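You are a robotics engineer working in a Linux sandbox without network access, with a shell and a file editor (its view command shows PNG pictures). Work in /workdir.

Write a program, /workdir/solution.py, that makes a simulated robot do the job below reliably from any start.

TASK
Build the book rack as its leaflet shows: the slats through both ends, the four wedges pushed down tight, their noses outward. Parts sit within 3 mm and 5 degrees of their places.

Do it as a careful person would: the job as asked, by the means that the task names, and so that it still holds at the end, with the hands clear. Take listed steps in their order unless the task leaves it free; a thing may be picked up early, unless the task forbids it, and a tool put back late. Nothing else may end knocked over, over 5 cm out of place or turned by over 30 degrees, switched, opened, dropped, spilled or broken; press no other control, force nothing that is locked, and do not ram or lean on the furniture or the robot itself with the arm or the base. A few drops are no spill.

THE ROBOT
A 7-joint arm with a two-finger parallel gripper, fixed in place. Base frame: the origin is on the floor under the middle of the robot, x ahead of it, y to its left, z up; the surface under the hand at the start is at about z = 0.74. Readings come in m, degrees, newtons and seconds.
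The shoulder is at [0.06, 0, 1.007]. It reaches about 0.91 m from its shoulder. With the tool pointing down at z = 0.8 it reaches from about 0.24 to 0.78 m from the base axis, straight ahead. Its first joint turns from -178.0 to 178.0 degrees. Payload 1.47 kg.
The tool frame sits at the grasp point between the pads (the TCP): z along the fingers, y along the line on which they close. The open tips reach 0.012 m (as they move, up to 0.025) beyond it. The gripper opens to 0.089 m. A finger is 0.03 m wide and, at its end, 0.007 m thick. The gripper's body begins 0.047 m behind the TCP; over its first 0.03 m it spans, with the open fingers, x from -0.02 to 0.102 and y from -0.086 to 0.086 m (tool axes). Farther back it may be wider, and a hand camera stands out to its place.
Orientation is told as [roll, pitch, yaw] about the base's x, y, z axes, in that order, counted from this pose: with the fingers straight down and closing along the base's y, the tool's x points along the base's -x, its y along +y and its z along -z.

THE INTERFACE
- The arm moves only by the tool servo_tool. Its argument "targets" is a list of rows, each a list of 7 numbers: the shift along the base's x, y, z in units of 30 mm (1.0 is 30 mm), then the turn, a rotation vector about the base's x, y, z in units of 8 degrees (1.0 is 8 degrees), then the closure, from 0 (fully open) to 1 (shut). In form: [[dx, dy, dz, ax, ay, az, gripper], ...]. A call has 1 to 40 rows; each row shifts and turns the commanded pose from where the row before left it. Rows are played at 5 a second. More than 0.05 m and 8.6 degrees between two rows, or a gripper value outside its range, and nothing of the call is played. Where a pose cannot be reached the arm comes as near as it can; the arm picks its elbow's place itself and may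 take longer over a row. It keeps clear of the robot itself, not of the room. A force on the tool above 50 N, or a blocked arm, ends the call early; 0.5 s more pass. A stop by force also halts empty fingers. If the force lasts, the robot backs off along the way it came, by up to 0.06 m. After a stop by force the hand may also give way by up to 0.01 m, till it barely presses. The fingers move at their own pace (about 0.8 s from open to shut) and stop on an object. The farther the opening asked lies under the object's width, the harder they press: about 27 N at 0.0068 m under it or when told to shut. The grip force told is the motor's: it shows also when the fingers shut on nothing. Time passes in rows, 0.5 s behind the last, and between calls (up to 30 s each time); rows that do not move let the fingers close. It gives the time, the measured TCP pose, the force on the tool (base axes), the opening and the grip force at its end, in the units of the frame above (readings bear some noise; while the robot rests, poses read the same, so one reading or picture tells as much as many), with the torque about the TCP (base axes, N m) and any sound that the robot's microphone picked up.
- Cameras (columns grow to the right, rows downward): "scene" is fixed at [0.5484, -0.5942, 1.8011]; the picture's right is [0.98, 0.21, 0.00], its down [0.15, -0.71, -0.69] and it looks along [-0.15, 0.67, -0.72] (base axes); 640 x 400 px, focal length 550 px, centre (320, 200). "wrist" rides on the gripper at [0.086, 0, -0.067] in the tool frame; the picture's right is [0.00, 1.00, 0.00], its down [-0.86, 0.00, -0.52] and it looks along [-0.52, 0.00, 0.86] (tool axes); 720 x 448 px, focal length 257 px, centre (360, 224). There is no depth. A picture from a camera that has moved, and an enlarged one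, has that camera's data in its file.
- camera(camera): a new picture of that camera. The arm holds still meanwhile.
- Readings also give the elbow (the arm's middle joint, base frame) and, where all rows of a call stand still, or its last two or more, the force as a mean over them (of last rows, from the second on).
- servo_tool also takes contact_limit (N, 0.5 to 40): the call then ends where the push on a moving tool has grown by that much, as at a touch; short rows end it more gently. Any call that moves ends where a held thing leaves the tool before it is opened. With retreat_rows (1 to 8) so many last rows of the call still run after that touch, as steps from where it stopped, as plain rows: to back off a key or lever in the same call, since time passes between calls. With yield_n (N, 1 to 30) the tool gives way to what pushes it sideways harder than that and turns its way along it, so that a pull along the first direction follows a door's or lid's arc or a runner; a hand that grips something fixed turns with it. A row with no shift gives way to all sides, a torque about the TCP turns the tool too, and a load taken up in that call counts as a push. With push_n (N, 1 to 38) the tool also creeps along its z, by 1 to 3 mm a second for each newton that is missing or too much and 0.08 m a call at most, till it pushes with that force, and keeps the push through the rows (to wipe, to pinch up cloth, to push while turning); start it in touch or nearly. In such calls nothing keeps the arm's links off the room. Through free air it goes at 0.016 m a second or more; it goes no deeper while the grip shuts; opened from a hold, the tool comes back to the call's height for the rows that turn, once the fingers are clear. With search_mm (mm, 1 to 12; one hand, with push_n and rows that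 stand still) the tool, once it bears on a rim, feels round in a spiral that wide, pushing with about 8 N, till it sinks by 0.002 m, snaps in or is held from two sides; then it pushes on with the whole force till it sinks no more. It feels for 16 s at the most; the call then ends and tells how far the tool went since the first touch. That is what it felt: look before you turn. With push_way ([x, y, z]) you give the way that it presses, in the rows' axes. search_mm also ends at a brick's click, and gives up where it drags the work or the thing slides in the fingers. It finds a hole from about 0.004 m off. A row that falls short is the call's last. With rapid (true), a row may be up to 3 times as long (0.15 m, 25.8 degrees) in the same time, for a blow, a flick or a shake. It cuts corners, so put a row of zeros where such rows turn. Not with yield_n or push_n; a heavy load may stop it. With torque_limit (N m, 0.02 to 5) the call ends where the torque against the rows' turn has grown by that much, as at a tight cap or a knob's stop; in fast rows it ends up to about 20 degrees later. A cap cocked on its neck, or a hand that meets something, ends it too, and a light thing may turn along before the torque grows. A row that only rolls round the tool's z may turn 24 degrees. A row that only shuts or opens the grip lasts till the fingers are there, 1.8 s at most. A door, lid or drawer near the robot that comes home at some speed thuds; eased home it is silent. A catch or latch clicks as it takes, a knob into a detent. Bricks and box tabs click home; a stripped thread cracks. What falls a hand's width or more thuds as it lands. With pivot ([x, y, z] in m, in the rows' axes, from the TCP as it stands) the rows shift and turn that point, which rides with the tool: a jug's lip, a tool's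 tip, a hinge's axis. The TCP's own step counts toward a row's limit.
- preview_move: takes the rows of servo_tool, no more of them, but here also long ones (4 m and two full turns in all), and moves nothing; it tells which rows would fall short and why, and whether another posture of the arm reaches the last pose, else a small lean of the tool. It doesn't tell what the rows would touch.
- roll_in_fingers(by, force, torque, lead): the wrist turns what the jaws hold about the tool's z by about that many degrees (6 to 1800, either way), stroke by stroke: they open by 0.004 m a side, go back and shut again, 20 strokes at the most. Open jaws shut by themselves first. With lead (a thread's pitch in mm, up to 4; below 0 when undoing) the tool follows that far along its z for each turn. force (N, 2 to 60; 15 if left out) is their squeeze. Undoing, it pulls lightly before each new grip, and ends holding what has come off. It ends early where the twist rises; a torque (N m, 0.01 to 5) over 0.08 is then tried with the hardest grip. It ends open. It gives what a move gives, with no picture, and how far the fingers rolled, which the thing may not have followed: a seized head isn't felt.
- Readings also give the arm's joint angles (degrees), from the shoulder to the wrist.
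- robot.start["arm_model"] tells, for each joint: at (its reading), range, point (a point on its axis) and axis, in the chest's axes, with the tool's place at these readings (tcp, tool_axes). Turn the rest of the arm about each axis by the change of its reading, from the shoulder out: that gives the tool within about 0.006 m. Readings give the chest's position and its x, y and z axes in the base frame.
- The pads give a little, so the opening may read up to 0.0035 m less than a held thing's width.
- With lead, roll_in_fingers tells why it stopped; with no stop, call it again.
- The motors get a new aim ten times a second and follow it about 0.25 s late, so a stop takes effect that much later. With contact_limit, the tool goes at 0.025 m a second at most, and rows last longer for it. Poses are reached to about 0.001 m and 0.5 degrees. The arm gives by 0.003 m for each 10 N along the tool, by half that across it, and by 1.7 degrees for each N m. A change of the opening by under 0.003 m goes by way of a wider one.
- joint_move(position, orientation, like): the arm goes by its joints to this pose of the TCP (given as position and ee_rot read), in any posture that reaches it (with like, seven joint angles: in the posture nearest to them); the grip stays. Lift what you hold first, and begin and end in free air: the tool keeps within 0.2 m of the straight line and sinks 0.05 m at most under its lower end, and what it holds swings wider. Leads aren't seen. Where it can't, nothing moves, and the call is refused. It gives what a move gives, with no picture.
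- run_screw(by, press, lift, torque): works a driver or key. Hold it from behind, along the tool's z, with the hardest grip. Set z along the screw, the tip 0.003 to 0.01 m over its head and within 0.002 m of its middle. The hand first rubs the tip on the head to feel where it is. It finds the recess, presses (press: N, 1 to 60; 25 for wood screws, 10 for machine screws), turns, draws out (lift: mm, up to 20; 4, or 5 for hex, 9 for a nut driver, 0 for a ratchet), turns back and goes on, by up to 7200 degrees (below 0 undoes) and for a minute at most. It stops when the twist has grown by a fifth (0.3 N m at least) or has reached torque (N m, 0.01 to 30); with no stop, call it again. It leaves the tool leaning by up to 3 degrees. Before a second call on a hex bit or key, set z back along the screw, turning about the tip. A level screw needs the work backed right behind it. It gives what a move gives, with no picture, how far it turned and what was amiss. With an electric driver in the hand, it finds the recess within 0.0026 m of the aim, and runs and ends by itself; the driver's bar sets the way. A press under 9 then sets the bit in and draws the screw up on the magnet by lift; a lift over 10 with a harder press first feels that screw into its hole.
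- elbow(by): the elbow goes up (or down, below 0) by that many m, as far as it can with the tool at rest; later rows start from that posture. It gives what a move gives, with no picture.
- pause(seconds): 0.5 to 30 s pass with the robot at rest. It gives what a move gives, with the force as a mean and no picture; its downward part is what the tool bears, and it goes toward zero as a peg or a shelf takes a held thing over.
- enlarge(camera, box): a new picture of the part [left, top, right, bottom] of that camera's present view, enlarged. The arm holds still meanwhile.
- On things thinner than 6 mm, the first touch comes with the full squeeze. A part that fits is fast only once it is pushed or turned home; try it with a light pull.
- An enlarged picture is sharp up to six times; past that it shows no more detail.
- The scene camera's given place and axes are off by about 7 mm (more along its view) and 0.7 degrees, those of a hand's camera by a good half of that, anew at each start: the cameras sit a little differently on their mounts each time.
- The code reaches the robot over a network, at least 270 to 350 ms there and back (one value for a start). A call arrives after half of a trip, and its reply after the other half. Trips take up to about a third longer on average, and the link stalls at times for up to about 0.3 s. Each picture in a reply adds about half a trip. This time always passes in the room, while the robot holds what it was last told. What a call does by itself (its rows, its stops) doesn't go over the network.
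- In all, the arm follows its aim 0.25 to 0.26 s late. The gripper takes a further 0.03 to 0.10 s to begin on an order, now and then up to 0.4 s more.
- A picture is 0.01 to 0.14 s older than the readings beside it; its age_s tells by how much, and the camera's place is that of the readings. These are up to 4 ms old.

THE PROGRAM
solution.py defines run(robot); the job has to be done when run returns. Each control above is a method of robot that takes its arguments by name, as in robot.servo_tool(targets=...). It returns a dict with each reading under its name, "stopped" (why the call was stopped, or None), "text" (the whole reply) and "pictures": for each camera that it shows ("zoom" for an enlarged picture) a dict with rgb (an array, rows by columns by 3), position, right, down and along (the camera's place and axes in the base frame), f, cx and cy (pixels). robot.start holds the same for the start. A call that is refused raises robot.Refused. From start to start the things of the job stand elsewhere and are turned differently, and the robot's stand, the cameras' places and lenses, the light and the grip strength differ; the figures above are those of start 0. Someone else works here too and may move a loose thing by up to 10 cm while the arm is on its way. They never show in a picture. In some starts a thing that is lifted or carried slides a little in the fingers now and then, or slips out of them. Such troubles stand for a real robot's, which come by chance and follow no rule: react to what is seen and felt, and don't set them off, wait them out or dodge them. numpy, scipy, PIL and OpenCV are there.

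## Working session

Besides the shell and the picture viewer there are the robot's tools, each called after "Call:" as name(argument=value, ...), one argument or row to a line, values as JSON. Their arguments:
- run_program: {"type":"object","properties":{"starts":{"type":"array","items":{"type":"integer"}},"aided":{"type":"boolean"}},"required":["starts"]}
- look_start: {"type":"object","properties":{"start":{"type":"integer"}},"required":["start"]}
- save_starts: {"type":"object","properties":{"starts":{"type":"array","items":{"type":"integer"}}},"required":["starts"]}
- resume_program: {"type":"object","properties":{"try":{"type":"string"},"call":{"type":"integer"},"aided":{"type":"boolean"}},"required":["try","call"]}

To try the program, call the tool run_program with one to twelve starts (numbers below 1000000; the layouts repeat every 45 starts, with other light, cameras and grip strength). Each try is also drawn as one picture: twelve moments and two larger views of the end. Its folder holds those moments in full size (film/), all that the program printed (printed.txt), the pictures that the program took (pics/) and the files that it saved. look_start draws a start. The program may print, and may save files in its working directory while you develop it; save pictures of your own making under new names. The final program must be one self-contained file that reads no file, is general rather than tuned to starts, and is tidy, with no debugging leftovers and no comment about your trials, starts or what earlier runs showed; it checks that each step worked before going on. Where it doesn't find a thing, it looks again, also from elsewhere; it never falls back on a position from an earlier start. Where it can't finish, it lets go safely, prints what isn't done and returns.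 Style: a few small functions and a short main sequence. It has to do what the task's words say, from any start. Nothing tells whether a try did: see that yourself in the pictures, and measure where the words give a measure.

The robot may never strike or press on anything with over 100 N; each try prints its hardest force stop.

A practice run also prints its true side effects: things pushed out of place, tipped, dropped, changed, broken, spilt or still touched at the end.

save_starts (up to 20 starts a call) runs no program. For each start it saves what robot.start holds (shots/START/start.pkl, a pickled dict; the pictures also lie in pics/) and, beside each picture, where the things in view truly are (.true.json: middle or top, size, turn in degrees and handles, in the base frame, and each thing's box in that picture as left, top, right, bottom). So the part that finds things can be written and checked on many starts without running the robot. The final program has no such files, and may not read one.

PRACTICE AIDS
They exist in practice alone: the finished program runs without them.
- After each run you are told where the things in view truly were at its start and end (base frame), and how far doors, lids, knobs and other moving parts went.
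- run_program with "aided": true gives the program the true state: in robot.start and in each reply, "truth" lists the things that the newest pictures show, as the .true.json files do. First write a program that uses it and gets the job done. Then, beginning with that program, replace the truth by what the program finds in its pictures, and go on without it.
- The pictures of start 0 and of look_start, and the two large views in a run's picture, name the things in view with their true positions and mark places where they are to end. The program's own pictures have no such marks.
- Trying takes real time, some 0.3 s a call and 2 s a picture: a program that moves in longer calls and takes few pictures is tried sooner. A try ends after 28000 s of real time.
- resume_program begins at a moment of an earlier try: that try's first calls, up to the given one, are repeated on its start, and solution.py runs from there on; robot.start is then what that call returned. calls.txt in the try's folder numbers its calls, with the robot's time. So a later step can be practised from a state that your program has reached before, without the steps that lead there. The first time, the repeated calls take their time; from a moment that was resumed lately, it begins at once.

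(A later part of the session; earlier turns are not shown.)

```bash
cd /workdir/dev; cat p6_hand.py
```

```text
# ---------------------------------------------------------------- picking, carrying, putting down

class Grip:
    """A way to hold a part, with the variants from which the handiest is taken.

    base, in the part's frame, lies between the fingertips, with its x away from the camera.
    The fingers come down from the hover height at the given opening, and go to the closed one.
    """

    def __init__(self, base, width, opening, hover, closed=0.0, turns=(0,), offsets=(0,), pitches=(0,), rolls=(0,)):
        self.base, self.width, self.opening, self.hover, self.closed = base, width, opening, hover, closed
        self.offset, self.pitches = offsets[0], pitches
        self.variants = list(itertools.product(turns, offsets, pitches, rolls))

    def tool(self, offset=0.0, pitch=0, roll=0):
        lift = 0.0155 * abs(np.sin(np.radians(pitch)))
        return self.base @ tool_pose((offset, 0, lift), 0, pitch, roll) @ shift(z=-fingertip(self.width))


NOSE_GRIP = 0.023       # from a wedge's back to the middle of the fingers, whose knuckles have to pass the end
END_GRIP = Grip(pose((0, 0, 0.058), yaw=90), 0.018, 0.05, 0.075, turns=(0, 180), pitches=(0, -8, 8), rolls=(0, -4, 4))
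LIGHT = 0.0403          # the opening that holds a slat just firmly enough to carry it
SLAT_GRIP, STARTED_SLAT_GRIP, CANTED_SLAT_GRIP = (
    Grip(shift(z=level), 0.042, 0.054, 0.1, closed, turns,
         offsets=(0.015, 0, -0.015, 0.03, -0.03), pitches=(0, -5, 5, -10, 10), rolls=(0, -4, 4))
    for level, closed, turns in ((-0.0045, LIGHT, (0, 180)), (-0.0045, LIGHT, (0,)), (-0.001, 0.037, (0, 180))))
WEDGE_GRIP = Grip(pose((NOSE_GRIP, 0, -0.0268), yaw=180), 0.012, 0.04, 0.06, rolls=(0, -3, 3, -6, 6, -9, 9))


def heading(wedge):
    """Where the head of a wedge that lies points to."""
    return yaw_of(wedge @ pose(pitch=-90))


def fallen_grip(wedge, pitch, yaw=0, along=0.018, height=MM):
    """A grip on a wedge that lies: so far from its middle towards its head, with the hand so turned and leaning."""
    axes = pose(place(wedge, WEDGE.middle), yaw=heading(wedge)) @ pose((along, 0, 0), yaw=yaw)
    x, y, z = place(inv(axes) @ wedge, WEDGE.points).T
    base = axes @ shift(-0.011 * np.sign(pitch), (y.min() + y.max()) / 2, z[np.abs(x) < 0.008].min() + height)
    return Grip(inv(wedge) @ base, np.ptp(y), np.ptp(y) + 0.012, 0.06, pitches=[pitch])


class Hand:
    """The arm among the things of the latest survey, with the part that it holds."""

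    def __init__(self, robot):
        self.arm, self.survey = Arm(robot), None
        self.load = self.grip = None
        self.held = None        # the load's pose in the tool frame
        self.frame = None       # where the load was picked up; corrected in place when it is put down
        self.engaged = False    # whether the load is in the rack, so that it can't be put back

    @property
    def carried(self):
        return self.arm.tool @ self.held

    def others(self, frame):
        """The things that may hide the one at that pose."""
        things = [thing for thing in self.survey.things if thing[1] is not frame]
        return things + [(self.load, self.carried)] if self.load else things

    def sight(self, shape, frame, *spreads, view=None, about=None, least=0.38):
        """Correct a thing's pose, in place, from a close view; later spreads serve where the first fits badly."""
        view = view or self.arm.close_view(place(frame, shape.cloud))
        fit = best_fit((Fit(shape, frame.copy(), [view], spread, about, self.others(frame)) for spread in spreads),
                       least, enough=0.5)
        if fit is None:
            raise NotFound(f"{shape.name} is not where it was")
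        frame[:] = fit.pose

    def load_view(self, sunk):
        """A close view of the load that also holds it where it has slid down so far."""
        corners = place(self.carried, self.load.corners)
        return self.arm.close_view(np.r_[corners, corners - (0, 0, sunk)])

    def sight_load(self):
        """See how the load sits in the fingers, in which it may have slid and turned; returns the first view."""
        is_wedge = self.load is WEDGE
        close = self.load_view(0.015 * is_wedge)

        def fitted(view, slide, turn, sunk=0, pitch=0):
            pinch = view.tool @ shift(z=0.015)
            guess = shift(z=-sunk) @ pinch @ pose(pitch=pitch) @ inv(pinch) @ view.tool @ self.held
            return Fit(HELD_WEDGE if is_wedge else self.load, guess, [view],
                       [slide, 0.4, 1.5 * slide, turn, slide, turn], pinch)

        def fits():
            near = (fitted(close, slide, 0.4, 0, pitch) for slide, pitch in ((1, 0), (3, 0), (8, 0), (3, 6), (3, -6)))
            yield best_fit(near, least=-1, enough=1 if is_wedge else 0.5)
            wider = self.load_view(0.035)
            yield from (fitted(wider, 4, turn, sunk) for turn in (0.4, 4) for sunk in (0, 0.008, 0.016, 0.024))

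        fit = best_fit(fits(), least=0.38, enough=0.5)
        if fit is None:
            raise NotFound(f"{self.load.name} is not in the fingers as it was")
        self.held = inv(fit.lines[0].view.tool) @ fit.pose
        return close

    def travel(self, goal, rest=2):
        """Go round or over everything to that tool pose, or to as near above it as is clear."""
        if self.arm.twisted and not self.load:
            self.arm.swing(drawn_in(tool_pose((*goal[:2, 3], LOOKOUT), yaw_of(goal @ DOWN))))
        body, heights = hand_solid(self.arm.reading["width"]).outline(0.025), self.survey.heights()
        if self.load:
            body = np.r_[body, place(self.held, self.load.outline(0.012))]
            heights = grown(heights, 0.014) + (0.024 if self.load is END else 0.016)
            hazard = np.clip(0.07 - distance_to(~self.survey.table), 0, None)
        else:
            heights, hazard = grown(heights, 0.02).clip(END_TOP + 0.01) + 0.02, 0 * heights
        path = route(self.arm.aim, goal, body, heights, hazard)
        if path[0, 2] > self.arm.aim[2, 3] + MM:
            self.arm.rise(path[0, 2] - self.arm.aim[2, 3])
        self.arm.follow(path, 0.16 if self.load else 0.22, rest)

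    def inspect(self, target, distance, turn, down, pitch=0):
        """Bring the camera to look at a point; turn tells how far it is from facing the robot."""
        self.travel(drawn_in(self.arm.facing(target, distance, bearing(target) + 180 + turn, down, pitch)))

    def carry(self, frame):
        self.travel(frame @ inv(self.held))
        self.sight_load()

    def tightness(self, opening, frame=None):
        """A function that tells what it costs to bring the hand, so far open, to a tool pose at that thing."""
        hand, heights = hand_solid(opening).outline(0.012), self.survey.heights([frame])
        for shape, other in self.survey.things:
            if other is frame:
                heights += 0.004 * (heights > place(frame, shape.middle)[2] - TABLE - 0.002)
        margins = [(grown(heights, by), weight) for by, weight in ((0, 200), (0.01, 3), (0.02, 1))]
        return lambda tool: strain(tool) + sum(weight * (clearance(plan, place(tool, hand)) < -0.002)
                                               for plan, weight in margins)

    def choose_grip(self, frame, grip, goals):
        """The variant of a grip that best suits a part and one of its goals, after its cost."""
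        cost, options = self.tightness(grip.opening, frame), []
        for turn, offset, pitch, roll in grip.variants:
            at_goal = min((strain(goal @ grip.tool(offset, pitch)) for goal in goals), default=0)
            options.append((cost(frame @ pose(yaw=turn) @ grip.tool(offset, pitch, roll)) + at_goal
                            + abs(offset - grip.offset) / 0.015 + 2 * (abs(offset) > 0.02)
                            + abs(pitch) / 6 + abs(roll) / 2, turn, offset, pitch, roll))
        return min(options)

    def free(self, slat):
        """Where a slat leaves the fingers no room, draw it aside, pressing on it with the shut fingertips."""
        if self.choose_grip(slat, SLAT_GRIP, [])[0] < 100:
            return
        heights, options = self.survey.heights([slat]), []
        to_press, to_grip = (self.tightness(opening, slat) for opening in (0, SLAT_GRIP.opening))
        tool = min((way @ tool_pose((0, 0, SLAT_HALF + fingertip(0)), 0) for way in both_ways(slat)), key=to_press)
        for length, angle in itertools.product((0.02, 0.035, 0.05), range(0, 360, 30)):
            step = np.r_[arc((0, 0), length, [yaw_of(slat) + angle])[0], 0]
            swept = place(slat, SLAT.cloud) + step * np.array([0.5, 1])[:, None, None]
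            bumps = (clearance(heights, swept) < -0.003).any() or self.survey.table[cells(swept)].mean() < 0.9
            room = min(to_grip(pose(step) @ way @ SLAT_GRIP.tool()) for way in both_ways(slat))
            options.append((200 * bumps + room + to_press(pose(step) @ tool) + 30 * length, tuple(step)))
        cost, step = min(options)
        if cost + to_press(tool) > 100:
            raise NoRoom("the hand cannot get at a slat")
        self.arm.set_opening(0)
        self.travel(shift(z=0.006) @ tool)
        self.arm.move(shift(z=0.006) @ tool, 0.1)
        if not self.arm.rise(-0.014, 0.02, contact_limit=3):
            raise NotFound("a slat is not where it was")
        self.arm.move(pose(step) @ self.arm.aim, 0.03, push_n=6)
        self.arm.rise(0.05)
        slat[:3, 3] += step

    def reach_for(self, shape, frame, grip, local):
        """Correct a part's pose from above, then bring the open hand to that pose in the part's frame."""
        arm = self.arm
        arm.set_opening(grip.opening)
        hover = shift(z=grip.hover) @ frame @ local
        self.travel(hover, rest=0)
        arm.move(hover, rest=2)
        if grip is WEDGE_GRIP:
            self.sight(WEDGE_HEAD, frame, [2, 2, 0.5, 0.5, 0.3, 2.5], [2, 3, 3, 4, 2, 2.5])
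        elif shape is not WEDGE:
            self.sight(shape, frame, [2, 2, 1.5, 1.5, 1.5, 2.5])
        if shape is SLAT and lies_flat(frame):
            frame[:] = levelled(frame)
        tool = frame @ local
        arm.move(shift(z=grip.hover - 0.03) @ tool, 0.1)
        if arm.move(tool, 0.05, contact_limit=6) and arm.tool[2, 3] > tool[2, 3] + 0.003:
            raise Trouble(f"the fingers met something on their way to {shape.name}")
        arm.settle(tool)

    def pick(self, shape, frame, grip, goals=()):
        """Grip a part in the way that best suits those goals.

        A wedge that is gripped aslant is held loosely until it is out of its hole.
        """
        arm = self.arm
        if grip is SLAT_GRIP and is_canted(frame):
            grip = CANTED_SLAT_GRIP
        elif grip is SLAT_GRIP:
            self.free(frame)
        cost, turn, offset, pitch, roll = self.choose_grip(frame, grip, goals)
        if cost > 100:
            raise NoRoom(f"the hand cannot get at {shape.name}")
        frame[:] = frame @ pose(yaw=turn)
        self.reach_for(shape, frame, grip, grip.tool(offset, pitch, roll))
        arm.set_opening(max(grip.closed, grip.width - MM) if roll and shape is WEDGE else grip.closed)
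        for wider in np.array([0.4, 0.8, 0]) * MM:
            if grip.closed == LIGHT and not 2.3 < arm.reading["gripper_force"] < 6.5:
                arm.set_opening(LIGHT + wider)
        if not 0.5 * grip.width < arm.reading["width"] < grip.width + 0.004 or not arm.gripping:
            raise Trouble(f"the fingers missed {shape.name}")
        self.survey.remove(frame)
        self.load, self.grip, self.held, self.frame = shape, grip, inv(grip.tool(offset, pitch)), frame
        self.engaged = False
        if roll and shape is WEDGE:
            arm.rise(0.034, 0.04)
            arm.set_opening(grip.closed)

    def turn_for(self, goal):
        """Count the load, which is alike both ways, as held the way that suits the wrist at the goal."""
        def cost(held):
            tool = goal @ inv(held)
            return strain(tool) + 0.002 * abs(coordinates(tool)[3] - coordinates(self.arm.aim)[3])

        self.held = min(both_ways(self.held), key=cost)

    def lower(self, frame):
        """Bring the load down until it bears, about at that pose."""
        self.arm.go(shift(z=0.005) @ frame @ inv(self.held))
        self.arm.rise(-0.009, 0.02, contact_limit=3)

    def leave(self, opening):
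        """Open the fingers so far; returns where the load was left."""
        self.frame[:] = self.carried
        self.survey.add(self.load, self.frame)
        self.load = None
        self.arm.set_opening(opening)
        return self.frame

    def release(self, rise):
        frame = self.leave(self.grip.width + 0.012)
        self.arm.rise(rise)
        return frame

    def put(self, goal):
        if self.load is WEDGE:
            self.travel(goal @ inv(self.held))
        else:
            self.turn_for(goal)
            self.carry(goal)
        self.lower(goal)
        return self.release(self.grip.hover)

    def feed(self, over):
        """Lower the wedge into the hole under that pose, feeling along the rim if need be; tells whether it went in."""
        arm, tip = self.arm, place(self.held, WEDGE_TIP)

        def off():
            return place(inv(over) @ arm.tool, tip) - WEDGE_TIP

        arm.settle(over @ inv(self.held), (0.8, 0.3, 1.2), tip)
        for reach in np.array([1.5, 1.5, 2.5, 2.5, 0]) * MM:
            arm.rise(-0.014 - off()[2], 0.02, contact_limit=3)
            _, aside, height = off()
            if height < -0.009:
                return True
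            if reach:
                across = -(aside + np.copysign(reach, aside)) * over[:3, 1]
                arm.move(pose(across) @ arm.aim, 0.003, push_n=2, push_way=[0, 0, -1])
        arm.move(over @ inv(self.held), 0.04, rest=1)
        return False

    def stow(self, goal):
        """Stand the wedge in a hole of the holder."""
        over = goal @ shift(z=0.033)
        self.carry(over)
        self.arm.move(over @ inv(self.held), 0.06)
        for aside in np.array([(0, 0), (2, 0), (-2, 0), (0, 3), (0, -3)]) * MM:
            if self.feed(over @ shift(*aside)):
                self.arm.rise((goal - self.carried)[2, 3] + 0.01, 0.02, contact_limit=3)
                return self.release(0.04)
        raise Trouble("the wedge does not go into the holder")

    def let_go(self, trouble):
        """Put the load back, or else down where it is, and draw the open hand up."""
        if self.load and not self.engaged and not isinstance(trouble, (Slip, NotFound) if self.load is END else Slip):
            try:
                (self.stow if self.grip is WEDGE_GRIP else self.put)(self.frame.copy())
            except Trouble as further:
                trouble = further
        if self.load and not self.engaged and not isinstance(trouble, Slip):
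            with contextlib.suppress(Trouble):
                self.arm.rise(TABLE - place(self.carried, self.load.corners)[:, 2].min(), contact_limit=3)
        self.load, width = None, self.arm.reading["width"]
        with contextlib.suppress(Trouble):
            self.arm.set_opening(width + 0.014 * (width < 0.05 or self.arm.gripping))
        with contextlib.suppress(Trouble):
            self.arm.rise(0.08)
```

```bash
cd /workdir/dev; cat p1_shapes.py; cat p3_arm.py
```

```text
"""Build the wedged book rack in the leaflet's order: end, slats, wedges, end, wedges.

Parts are found by fitting their known shapes to the edges in wrist pictures.
Lengths are in metres, angles in degrees, poses are 4 x 4 matrices in the base frame.
"""
import contextlib
import itertools

import cv2
import numpy as np
from scipy import ndimage
from scipy.optimize import least_squares
from scipy.spatial import ConvexHull
from scipy.spatial.transform import Rotation

TABLE = 0.74
MM = 0.001


# ---------------------------------------------------------------- poses

def pose(xyz=(0, 0, 0), roll=0, pitch=0, yaw=0):
    frame = np.eye(4)
    frame[:3, :3] = Rotation.from_euler("xyz", [roll, pitch, yaw], degrees=True).as_matrix()
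    frame[:3, 3] = xyz
    return frame


def shift(x=0, y=0, z=0):
    return pose((x, y, z))


def twist(six):
    """The small motion given by a shift and a rotation vector."""
    frame = pose(six[:3])
    frame[:3, :3] = Rotation.from_rotvec(six[3:], degrees=True).as_matrix()
    return frame


def untwist(frame):
    return np.r_[frame[:3, 3], Rotation.from_matrix(frame[:3, :3]).as_rotvec(degrees=True)]


def place(frame, points):
    return np.asarray(points) @ frame[:3, :3].T + frame[:3, 3]


def yaw_of(frame):
    return np.degrees(np.arctan2(frame[..., 1, 0], frame[..., 0, 0]))


def levelled(frame):
    return pose(frame[:3, 3], yaw=yaw_of(frame))


def lies_flat(frame):
    """Whether a slat is level, as far as the pictures can tell; they show its pitch better than its roll."""
    return (np.abs(np.degrees(frame[2, :2])) < (0.8, 3)).all()


def is_canted(frame):
    """Whether a slat has one long edge up on something."""
    return abs(frame[2, 1]) > np.sin(np.radians(9))


def both_ways(frame):
    return [frame, frame @ pose(yaw=180)]


def facing_like(frame, other):
    """Of a pose and its half turn, the one that points most like the other."""
    return max(both_ways(frame), key=lambda turned: turned[:3, 0] @ other[:3, 0])


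def wrap(angle):
    return (angle + 180) % 360 - 180


def unit(vectors):
    return vectors / (np.linalg.norm(vectors, axis=-1, keepdims=True) + 1e-12)


inv = np.linalg.inv
norm = np.linalg.norm


# ---------------------------------------------------------------- shapes

SHARP, SMOOTH, OPENING, INLAY = range(4)


class Solid:
    """A union of convex pieces, each given by its corners."""

    def __init__(self, pieces):
        self.hulls = [ConvexHull(piece) for piece in pieces]
        self.planes = [np.unique(hull.equations.round(7), axis=0) for hull in self.hulls]
        self.corners = np.concatenate(pieces)

    def gap(self, points):
        """About how far each point is from the solid; negative inside."""
        return np.min([(points @ p[:, :3].T + p[:, 3]).max(1) for p in self.planes], axis=0)

    def hides(self, eye, points):
        hidden = np.zeros(len(points), bool)
        for p in self.planes:
            rate = (points - eye) @ p[:, :3].T
            cross = -(p[:, :3] @ eye + p[:, 3]) / np.where(rate == 0, 1e-12, rate)
            enter = np.where(rate < 0, cross, 0).max(1)
            hidden |= enter < np.where(rate >= 0, cross, 1).min(1).clip(max=1)
        return hidden

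    def outline(self, step):
        """Corners, and points on the faces about that far apart."""
        grid, skin = self.grid(step, step / 2), [self.corners[::1 + len(self.corners) // 100]]
        for p in self.planes:
            near = grid[np.abs((grid @ p[:, :3].T + p[:, 3]).max(1)) < step / 2]
            for _ in range(3):
                gaps = near @ p[:, :3].T + p[:, 3]
                near -= gaps.max(1)[:, None] * p[gaps.argmax(1), :3]
            skin.append(near)
        return np.concatenate(skin)

    def grid(self, step, margin=0.0):
        low, high = self.corners.min(0) - margin, self.corners.max(0) + margin
        axes = [np.linspace(a + MM, b - MM, int((b - a) / step) + 2) for a, b in zip(low, high)]
        return np.stack(np.meshgrid(*axes), -1).reshape(-1, 3)


class Shape(Solid):
    """A solid with its colours and with points along its edges and markings."""

    def __init__(self, name, pieces, colours, spacing, marks=(), lowest=-1.0, pinched=1.0):
        """Nothing shows below the level `lowest`; above the level `pinched` only edges along y do."""
        super().__init__(pieces)
        self.name, self.colours = name, colours
        rows = np.concatenate([edge_points(*edge, spacing) for edge in self.hull_edges()])
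        points, along, first, second, _ = rows[:, :15].reshape(-1, 5, 3).transpose(1, 0, 2)
        bare = [self.gap(points + 3e-4 * a - 1e-4 * unit(b - a * (a * b).sum(1)[:, None])) > 1e-4
                for a, b in ((first, second), (second, first))]
        shown = (points[:, 2] > lowest) & ((points[:, 2] < pinched) | (np.abs(along[:, 1]) > 0.9))
        rows = np.concatenate([rows[bare[0] & bare[1] & shown]]
                              + [edge_points(*edge, spacing) for mark in marks for edge in mark])
        self.kind = rows[:, 15]
        self.points, self.along, self.first, self.second, self.inward = (
            rows[:, :15].reshape(-1, 5, 3).transpose(1, 0, 2))
        grid = self.grid(0.003)
        self.cloud = grid[(self.gap(grid) < 0) & (grid[:, 2] > lowest)]
        self.middle = self.cloud.mean(0)

    def hull_edges(self):
        for hull in self.hulls:
            normals = hull.equations[:, :3]
            for i, neighbours in enumerate(hull.neighbors):
                for k, j in enumerate(neighbours):
                    bend = normals[i] @ normals[j]
                    if i < j and bend < 0.9999:
                        a, b = hull.points[np.delete(hull.simplices[i], k)]
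                        yield (a, b, normals[i], normals[j], -normals[i] - normals[j],
                               SHARP if bend < 0.7 else SMOOTH)


def edge_points(a, b, first, second, inward, kind, spacing):
    count = max(1, round(norm(b - a) / spacing))
    points = a + np.outer((np.arange(count) + 0.5) / count, b - a)
    return np.c_[points, np.tile(np.r_[unit(b - a), first, second, unit(inward), kind], (count, 1))]


def mark(outline, axis, level, kind):
    """The edges of a convex outline drawn on the face at that level of that axis."""
    corners = np.insert(outline[ConvexHull(outline).vertices], axis, level, axis=1)
    normal = np.eye(3)[axis] * np.sign(level)
    return [(a, b, normal, normal, corners.mean(0) - (a + b) / 2, kind)
            for a, b in zip(corners, np.roll(corners, 1, axis=0))]


def prism(outline, axis, low, high):
    return np.concatenate([np.insert(np.asarray(outline, float), axis, level, axis=1) for level in (low, high)])


def rectangle(a, b):
    return np.array([[u, v] for u in a for v in b], float)


def block(half_x, half_y, low, high):
    return prism(rectangle((-half_x, half_x), (-half_y, half_y)), 2, low, high)


def arc(centre, radius, angles):
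    angles = np.radians(angles)
    return np.asarray(centre) + radius * np.c_[np.cos(angles), np.sin(angles)]


END_HALF = 9 * MM           # half the thickness of an end
END_TOP = 124 * MM
MORTISE_Y, MORTISE_Z = 33 * MM, 45 * MM
SHOULDER, SLAT_TIP, SLAT_HALF = 80 * MM, 135 * MM, 6 * MM
HOLE_OUTER = 112.3 * MM     # the wall of a slat's hole on which the wedge bears
WEDGE_LENGTH = 64 * MM
WEDGE_TIP = (5 * MM, 0, -WEDGE_LENGTH)
HOLDER_HOLES = np.array([-82.5, -27.5, 27.5, 82.5]) * MM

WALNUT, CREAM, GREY, GREEN = [(0.47, 0.06)], [(0.28, 0.1)], [(0.15, -0.145)], [(0.0, 0.0)]
ORANGE, OAK = [(0.6, 0.26), (0.75, 0.36), (0.9, 0.46)], [(0.44, 0.37)]


def end_shape():
    """Origin on the table under the middle; x through the plate, z up."""
    hub, oval = np.array([0, 60]), np.array([1.04, 1])
    outlines = [rectangle((-67.4, 67.4), (8, 60)), arc((0, 0), 61, np.arange(-10, 191, 20)) * oval + hub]
    outlines += [arc(arc((0, 0), 50.1, [a])[0] * oval + hub, 15, a + np.arange(-60, 61, 20)) for a in range(0, 181, 20)]
    pieces = [prism(outline * MM, 0, -END_HALF, END_HALF) for outline in outlines]
    foot = np.array([(-44.8, 0.4), (44.8, 0.4), (44.8, 6.7), (12, 16.3), (-12, 16.3), (-44.8, 6.7)]) * MM
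    pieces += [prism(foot, 1, side * 47.3 * MM, side * 64.7 * MM) for side in (-1, 1)]
    marks = []
    for face in (-1, 1):
        for a in range(20, 161, 20):
            petal = np.r_[arc(arc(hub, 11.2, [a])[0], 1.1, [a - 97, a + 97]),
                          arc(arc(hub, 50, [a])[0], 6.1, a + np.linspace(-97, 97, 7))]
            marks.append(mark(petal * MM, 0, face * (END_HALF + 0.15 * MM), INLAY))
        for side in (-1, 1):
            mortise = rectangle((-15.2, 15.2), (-6.05, 6.05)) * MM + (side * MORTISE_Y, MORTISE_Z)
            marks.append(mark(mortise, 0, face * END_HALF, OPENING))
    return Shape("an end", pieces, WALNUT, 4 * MM, marks)


def slat_shape():
    """Origin in the middle; x along the slat, z through its thickness."""
    pieces = [block(SHOULDER, 0.021, -SLAT_HALF, SLAT_HALF)]
    marks = []
    for side in (-1, 1):
        pieces.append(np.r_[prism(rectangle((-15, 15), (-6, 6)) * MM, 0, side * 0.07, side * 0.125),
                            prism(rectangle((-10.3, 10.3), (-2, 2)) * MM, 0, side * 0.13, side * SLAT_TIP)])
        hole = rectangle((side * 0.096, side * HOLE_OUTER), (-6.5 * MM, 6.5 * MM))
        marks += [mark(hole, 2, face * SLAT_HALF, OPENING) for face in (-1, 1)]
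    return Shape("a slat", pieces, ORANGE, 3 * MM, marks)


def wedge_shape(**hidden):
    """Origin at the top of the flat back; x towards the nose, z up."""
    shank = np.array([(0, 0), (16.3, 0), (16.3, -17), (10.7, -62), (9.4, -63.8), (1.2, -63.8), (0, -62)]) * MM
    nose = arc((16.3, -8.4), 8.4, np.linspace(-90, 90, 10)) * MM
    pieces = [prism(outline, 1, -6 * MM, 6 * MM) for outline in (shank, nose)]
    return Shape("a wedge", pieces, CREAM, 1.5 * MM, **hidden)


def holder_shape():
    """The bar in whose holes the wedges wait. Origin on its top; y along it."""
    marks = [mark(rectangle((-7, 7), (-6.5, 6.5)) * MM + (0, y), 2, 1e-6, OPENING) for y in HOLDER_HOLES]
    return Shape("the wedges' holder", [block(0.0192, 0.1068, -0.03, 0)], OAK, 4 * MM, marks)


def fingertip(opening):
    """How far the fingers reach beyond the TCP."""
    return 0.025 - 2.75 * (opening - 0.02) ** 2


def hand_solid(opening, camera=True):
    """Fingers, links, body and camera, in the tool frame."""
    tip, face = fingertip(opening), opening / 2
    pieces = [prism(rectangle((-0.021, 0.104 if camera else 0.025), (-0.045, 0.045)), 2, -0.047, -0.1),
              np.r_[block(0.04, 0.05, -0.075, -0.1), block(0.075, 0.06, -0.22, -0.3)]]
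    finger = np.array([(0, 0), (7.5, 0), (12, -18), (12, -50), (0, -50)]) * MM + (face, tip)
    knuckle = np.array([(3, -41), (14, -41), (43, -75)]) * MM + (face, tip)
    links = np.r_[knuckle, [(face + 0.043, -0.08), (0.005, -0.08)]]
    for side in (-1, 1):
        pieces += [prism(finger * (side, 1), 0, -0.0155, 0.0155), prism(links * (side, 1), 0, -0.019, 0.019)]
    return Solid(pieces)


END, SLAT, WEDGE, HOLDER = end_shape(), slat_shape(), wedge_shape(), holder_shape()
WEDGE_HEAD, HELD_WEDGE = wedge_shape(lowest=-0.031), wedge_shape(pinched=-0.04)
SLAT_BOARD = Shape("the slats' board", [block(0.09, 0.15, 0, 0.009)], GREY, 6 * MM)
RAILS = Shape("the rails", [block(0.075, 0.005, 0.009, 0.021) + (0, y, 0) for y in (-0.06, 0.06)], OAK, 6 * MM)
WEDGE_BOARD = Shape("the wedges' board", [block(0.1, 0.14, -0.039, -0.03) + (-0.062, 0.0175, 0)], GREY, 6 * MM)


# ---------------------------------------------------------------- the arm

DOWN = pose(pitch=180)
SHOULDER_AT = np.array([0.06, 0.0, 1.007])
UPPER_ARM, FOREARM = 0.2977, 0.3511
FULL_OPENING = 0.089
LOOKOUT = 1.09      # a height of the tool that is well clear of everything


class Trouble(Exception):
    """A step went wrong; looking again may mend it."""


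class Slip(Trouble):
    """The load has left the fingers."""


class NotFound(Trouble):
    """A thing is not where it was looked for."""


class NoRoom(Trouble):
    """There is no room for a part or for the hand."""


def tool_pose(xyz, yaw, pitch=0, roll=0):
    """The fingers point down; yaw is the heading along which the wrist camera looks."""
    return pose(xyz, roll, pitch, yaw) @ DOWN


def bearing(points):
    return np.degrees(np.arctan2(points[..., 1] - SHOULDER_AT[1], points[..., 0] - SHOULDER_AT[0]))


def radius(points):
    return norm((points - SHOULDER_AT)[..., :2], axis=-1)


def wrist_of(tool):
    return tool[..., :3, 3] - 0.2468 * tool[..., :3, 2]


def wrist_turn(tool):
    """About what the last joint reads at that pose."""
    return wrap(bearing(wrist_of(tool)) - 180 - yaw_of(tool @ DOWN))


def span_of(tool):
    """From the shoulder to the far end of the forearm."""
    arm, axis = wrist_of(tool) - SHOULDER_AT, tool[..., :3, 2]
    return arm - 0.076 * unit(arm - axis * (arm * axis).sum(-1, keepdims=True))


def reach_left(tool):
    """How much farther out the arm could hold that pose."""
    return UPPER_ARM + FOREARM - norm(span_of(tool), axis=-1)


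def wrist_bend(tool):
    """The sine of the angle by which the fingers point below the forearm. Near 0 the wrist turns over."""
    span, axis = span_of(tool), tool[..., :3, 2]
    length = norm(span, axis=-1)
    slope = (np.arccos(((FOREARM ** 2 + length ** 2 - UPPER_ARM ** 2) / (2 * FOREARM * length)).clip(-1, 1))
             - np.arcsin(span[..., 2] / length) + np.radians(12.75))
    return -np.sin(slope) * (axis * unit(span * (1, 1, 0))).sum(-1) - np.cos(slope) * axis[..., 2]


def drawn_in(tool):
    """That pose, or the first one on the way to the robot that is within reach."""
    for _ in range(3):
        tool = pose(min(reach_left(tool) - 0.005, 0) * unit((tool[:3, 3] - SHOULDER_AT) * (1, 1, 0))) @ tool
    return tool


def coordinates(tool):
    """Place, yaw, pitch and roll of a tool pose, with the yaw wound as the wrist can reach it."""
    roll, pitch, _ = Rotation.from_matrix((tool @ DOWN)[:3, :3]).as_euler("xyz", degrees=True)
    return np.r_[tool[:3, 3], bearing(wrist_of(tool)) - 180 - wrist_turn(tool), pitch, roll]


def difference(goal, frame):
    """The shift, and the turn about the base's axes, that bring a frame to a goal."""
    return np.r_[goal[:3, 3] - frame[:3, 3], untwist(goal @ inv(frame))[3:]]


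def moved(frame, six):
    result = twist(six) @ frame
    result[:3, 3] = frame[:3, 3] + six[:3]
    return result


class Arm:
    def __init__(self, robot):
        self.robot, self.reading, self.opening = robot, robot.start, FULL_OPENING
        self.aim = self.tool
        self.mount = inv(self.tool) @ camera_pose(robot.start["pictures"]["wrist"])
        self.lens = Lens()

    @property
    def tool(self):
        return pose(self.reading["position"], *self.reading["ee_rot"]) @ DOWN

    @property
    def gripping(self):
        return self.reading["gripper_force"] > 2

    @property
    def twisted(self):
        return abs(self.reading["joint angles"][2]) > 35

    def play(self, frames, **limits):
        """Pass through the frames; tells whether one of the limits ended that early."""
        rows = [[*map(float, difference(b, a) / ([0.03] * 3 + [8] * 3)), 1 - self.opening / FULL_OPENING]
                for a, b in zip([self.aim] + frames, frames)]
        for first in range(0, len(rows), 40):
            try:
                self.reading = self.robot.servo_tool(targets=rows[first:first + 40], **limits)
            except self.robot.Refused as refusal:
                self.aim = self.tool
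                raise Trouble(f"a move was refused: {refusal}") from None
            stopped = self.reading["stopped"] or ("out of reach" if "out of reach" in self.reading["text"] else "")
            if stopped:
                self.aim = self.tool
                if limits and "as much as was asked" in stopped:
                    return True
                raise Slip("it slipped out of the fingers") if "left the tool" in stopped else Trouble(stopped)
        self.aim = self.tool if "push_n" in limits else frames[-1]
        return False

    def follow(self, path, speed=0.2, rest=0, **limits):
        """Go along a path of coordinates, easing in and out, then stand still for some rows."""
        steps = np.diff(path, axis=0)
        rows = np.cumsum(np.r_[0, np.maximum(5 * norm(steps[:, :3], axis=1) / speed, norm(steps[:, 3:], axis=1) / 8.3)])
        count = int(1.57 * rows[-1]) + 1
        times = rows[-1] * np.r_[(1 - np.cos(np.pi * np.arange(1, count + 1) / count)) / 2, np.ones(rest)]
        path = np.transpose([np.interp(times, rows, column) for column in np.transpose(path)])
        return self.play([drawn_in(tool_pose(c[:3], *c[3:])) for c in path], **limits)

    def move(self, goal, speed=0.2, rest=0, **limits):
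        return self.follow([coordinates(self.aim), coordinates(goal)], speed, rest, **limits)

    def rise(self, by, speed=0.1, **limits):
        return self.move(shift(z=by) @ self.aim, speed, **limits)

    def swing(self, goal):
        """Rise, go there through free air and arrive with the arm untwisted."""
        with contextlib.suppress(Trouble):
            self.rise(max(LOOKOUT - self.aim[2, 3], 0), 0.2)
        like = [bearing(wrist_of(goal)), 0, 0, 100, 0, 80, wrist_turn(goal)]
        turn = Rotation.from_matrix((goal @ DOWN)[:3, :3]).as_euler("xyz", degrees=True)
        try:
            self.reading = self.robot.joint_move(position=goal[:3, 3].tolist(), orientation=turn.tolist(),
                                                 like=list(map(float, like)))
            self.aim = self.tool
        except self.robot.Refused:
            self.move(goal)

    def settle(self, goal, tolerance=(1, 1, 1), tip=(0, 0, 0)):
        """Take out what friction in the joints leaves between a point that rides on the tool and its goal.

        The tolerance is in mm along the tool's axes. It does not push on against what is in the way.
        """
        for attempt in range(9):
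            if norm(self.reading["wrist_force"]) > 8:
                return
            error, miss = difference(goal, self.tool), place(goal, tip) - place(self.tool, tip)
            if norm(error[3:]) > 0.6 and attempt < 2:
                self.play([moved(self.aim, error * np.repeat([0.6, 1], 3))])
            elif (np.abs(miss @ goal[:3, :3]) > np.array(tolerance) * MM).any():
                self.play([pose(0.6 * miss) @ self.aim])
            else:
                return

    def go(self, goal, *precision):
        self.move(goal, 0.06)
        self.settle(goal, *precision)

    def set_opening(self, opening):
        self.opening = float(np.clip(opening, 0, FULL_OPENING))
        self.play([self.aim] * 2)

    def view(self, picture):
        tool = camera_pose(picture) @ inv(self.mount)
        return View(picture, self.lens, tool, [(hand_solid(self.reading["width"], camera=False), tool)])

    def wide_view(self):
        return self.view(self.robot.camera(camera="wrist")["pictures"]["wrist"])

    def close_view(self, points):
        """An enlarged picture of the part of the wrist camera's view that holds those points."""
        wide = self.robot.start["pictures"]["wrist"]
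        size = np.array(wide["rgb"].shape[1::-1])
        local = place(inv(self.tool @ self.mount @ self.lens.error), points)
        pixels = np.clip(wide["f"] * local[:, :2] / local[:, 2:].clip(0.01) + size / 2, 0, size)
        half = size / 2 * np.clip((np.ptp(pixels, axis=0) / size).max() * 1.1, 1 / 6, 1)
        middle = np.clip((pixels.min(0) + pixels.max(0)) / 2, half, size - half)
        box = [int(round(edge)) for edge in np.r_[middle - half, middle + half]]
        return self.view(self.robot.enlarge(camera="wrist", box=box)["pictures"]["zoom"])

    def facing(self, target, distance, yaw, down, pitch=0):
        """The tool pose that has the camera so far from the target, looking so many degrees down at it."""
        tool = tool_pose(np.zeros(3), yaw, pitch)
        eye = target - distance * pose(pitch=down, yaw=yaw)[:3, 0]
        return tool_pose(eye - (tool @ self.mount)[:3, 3], yaw, pitch)
```

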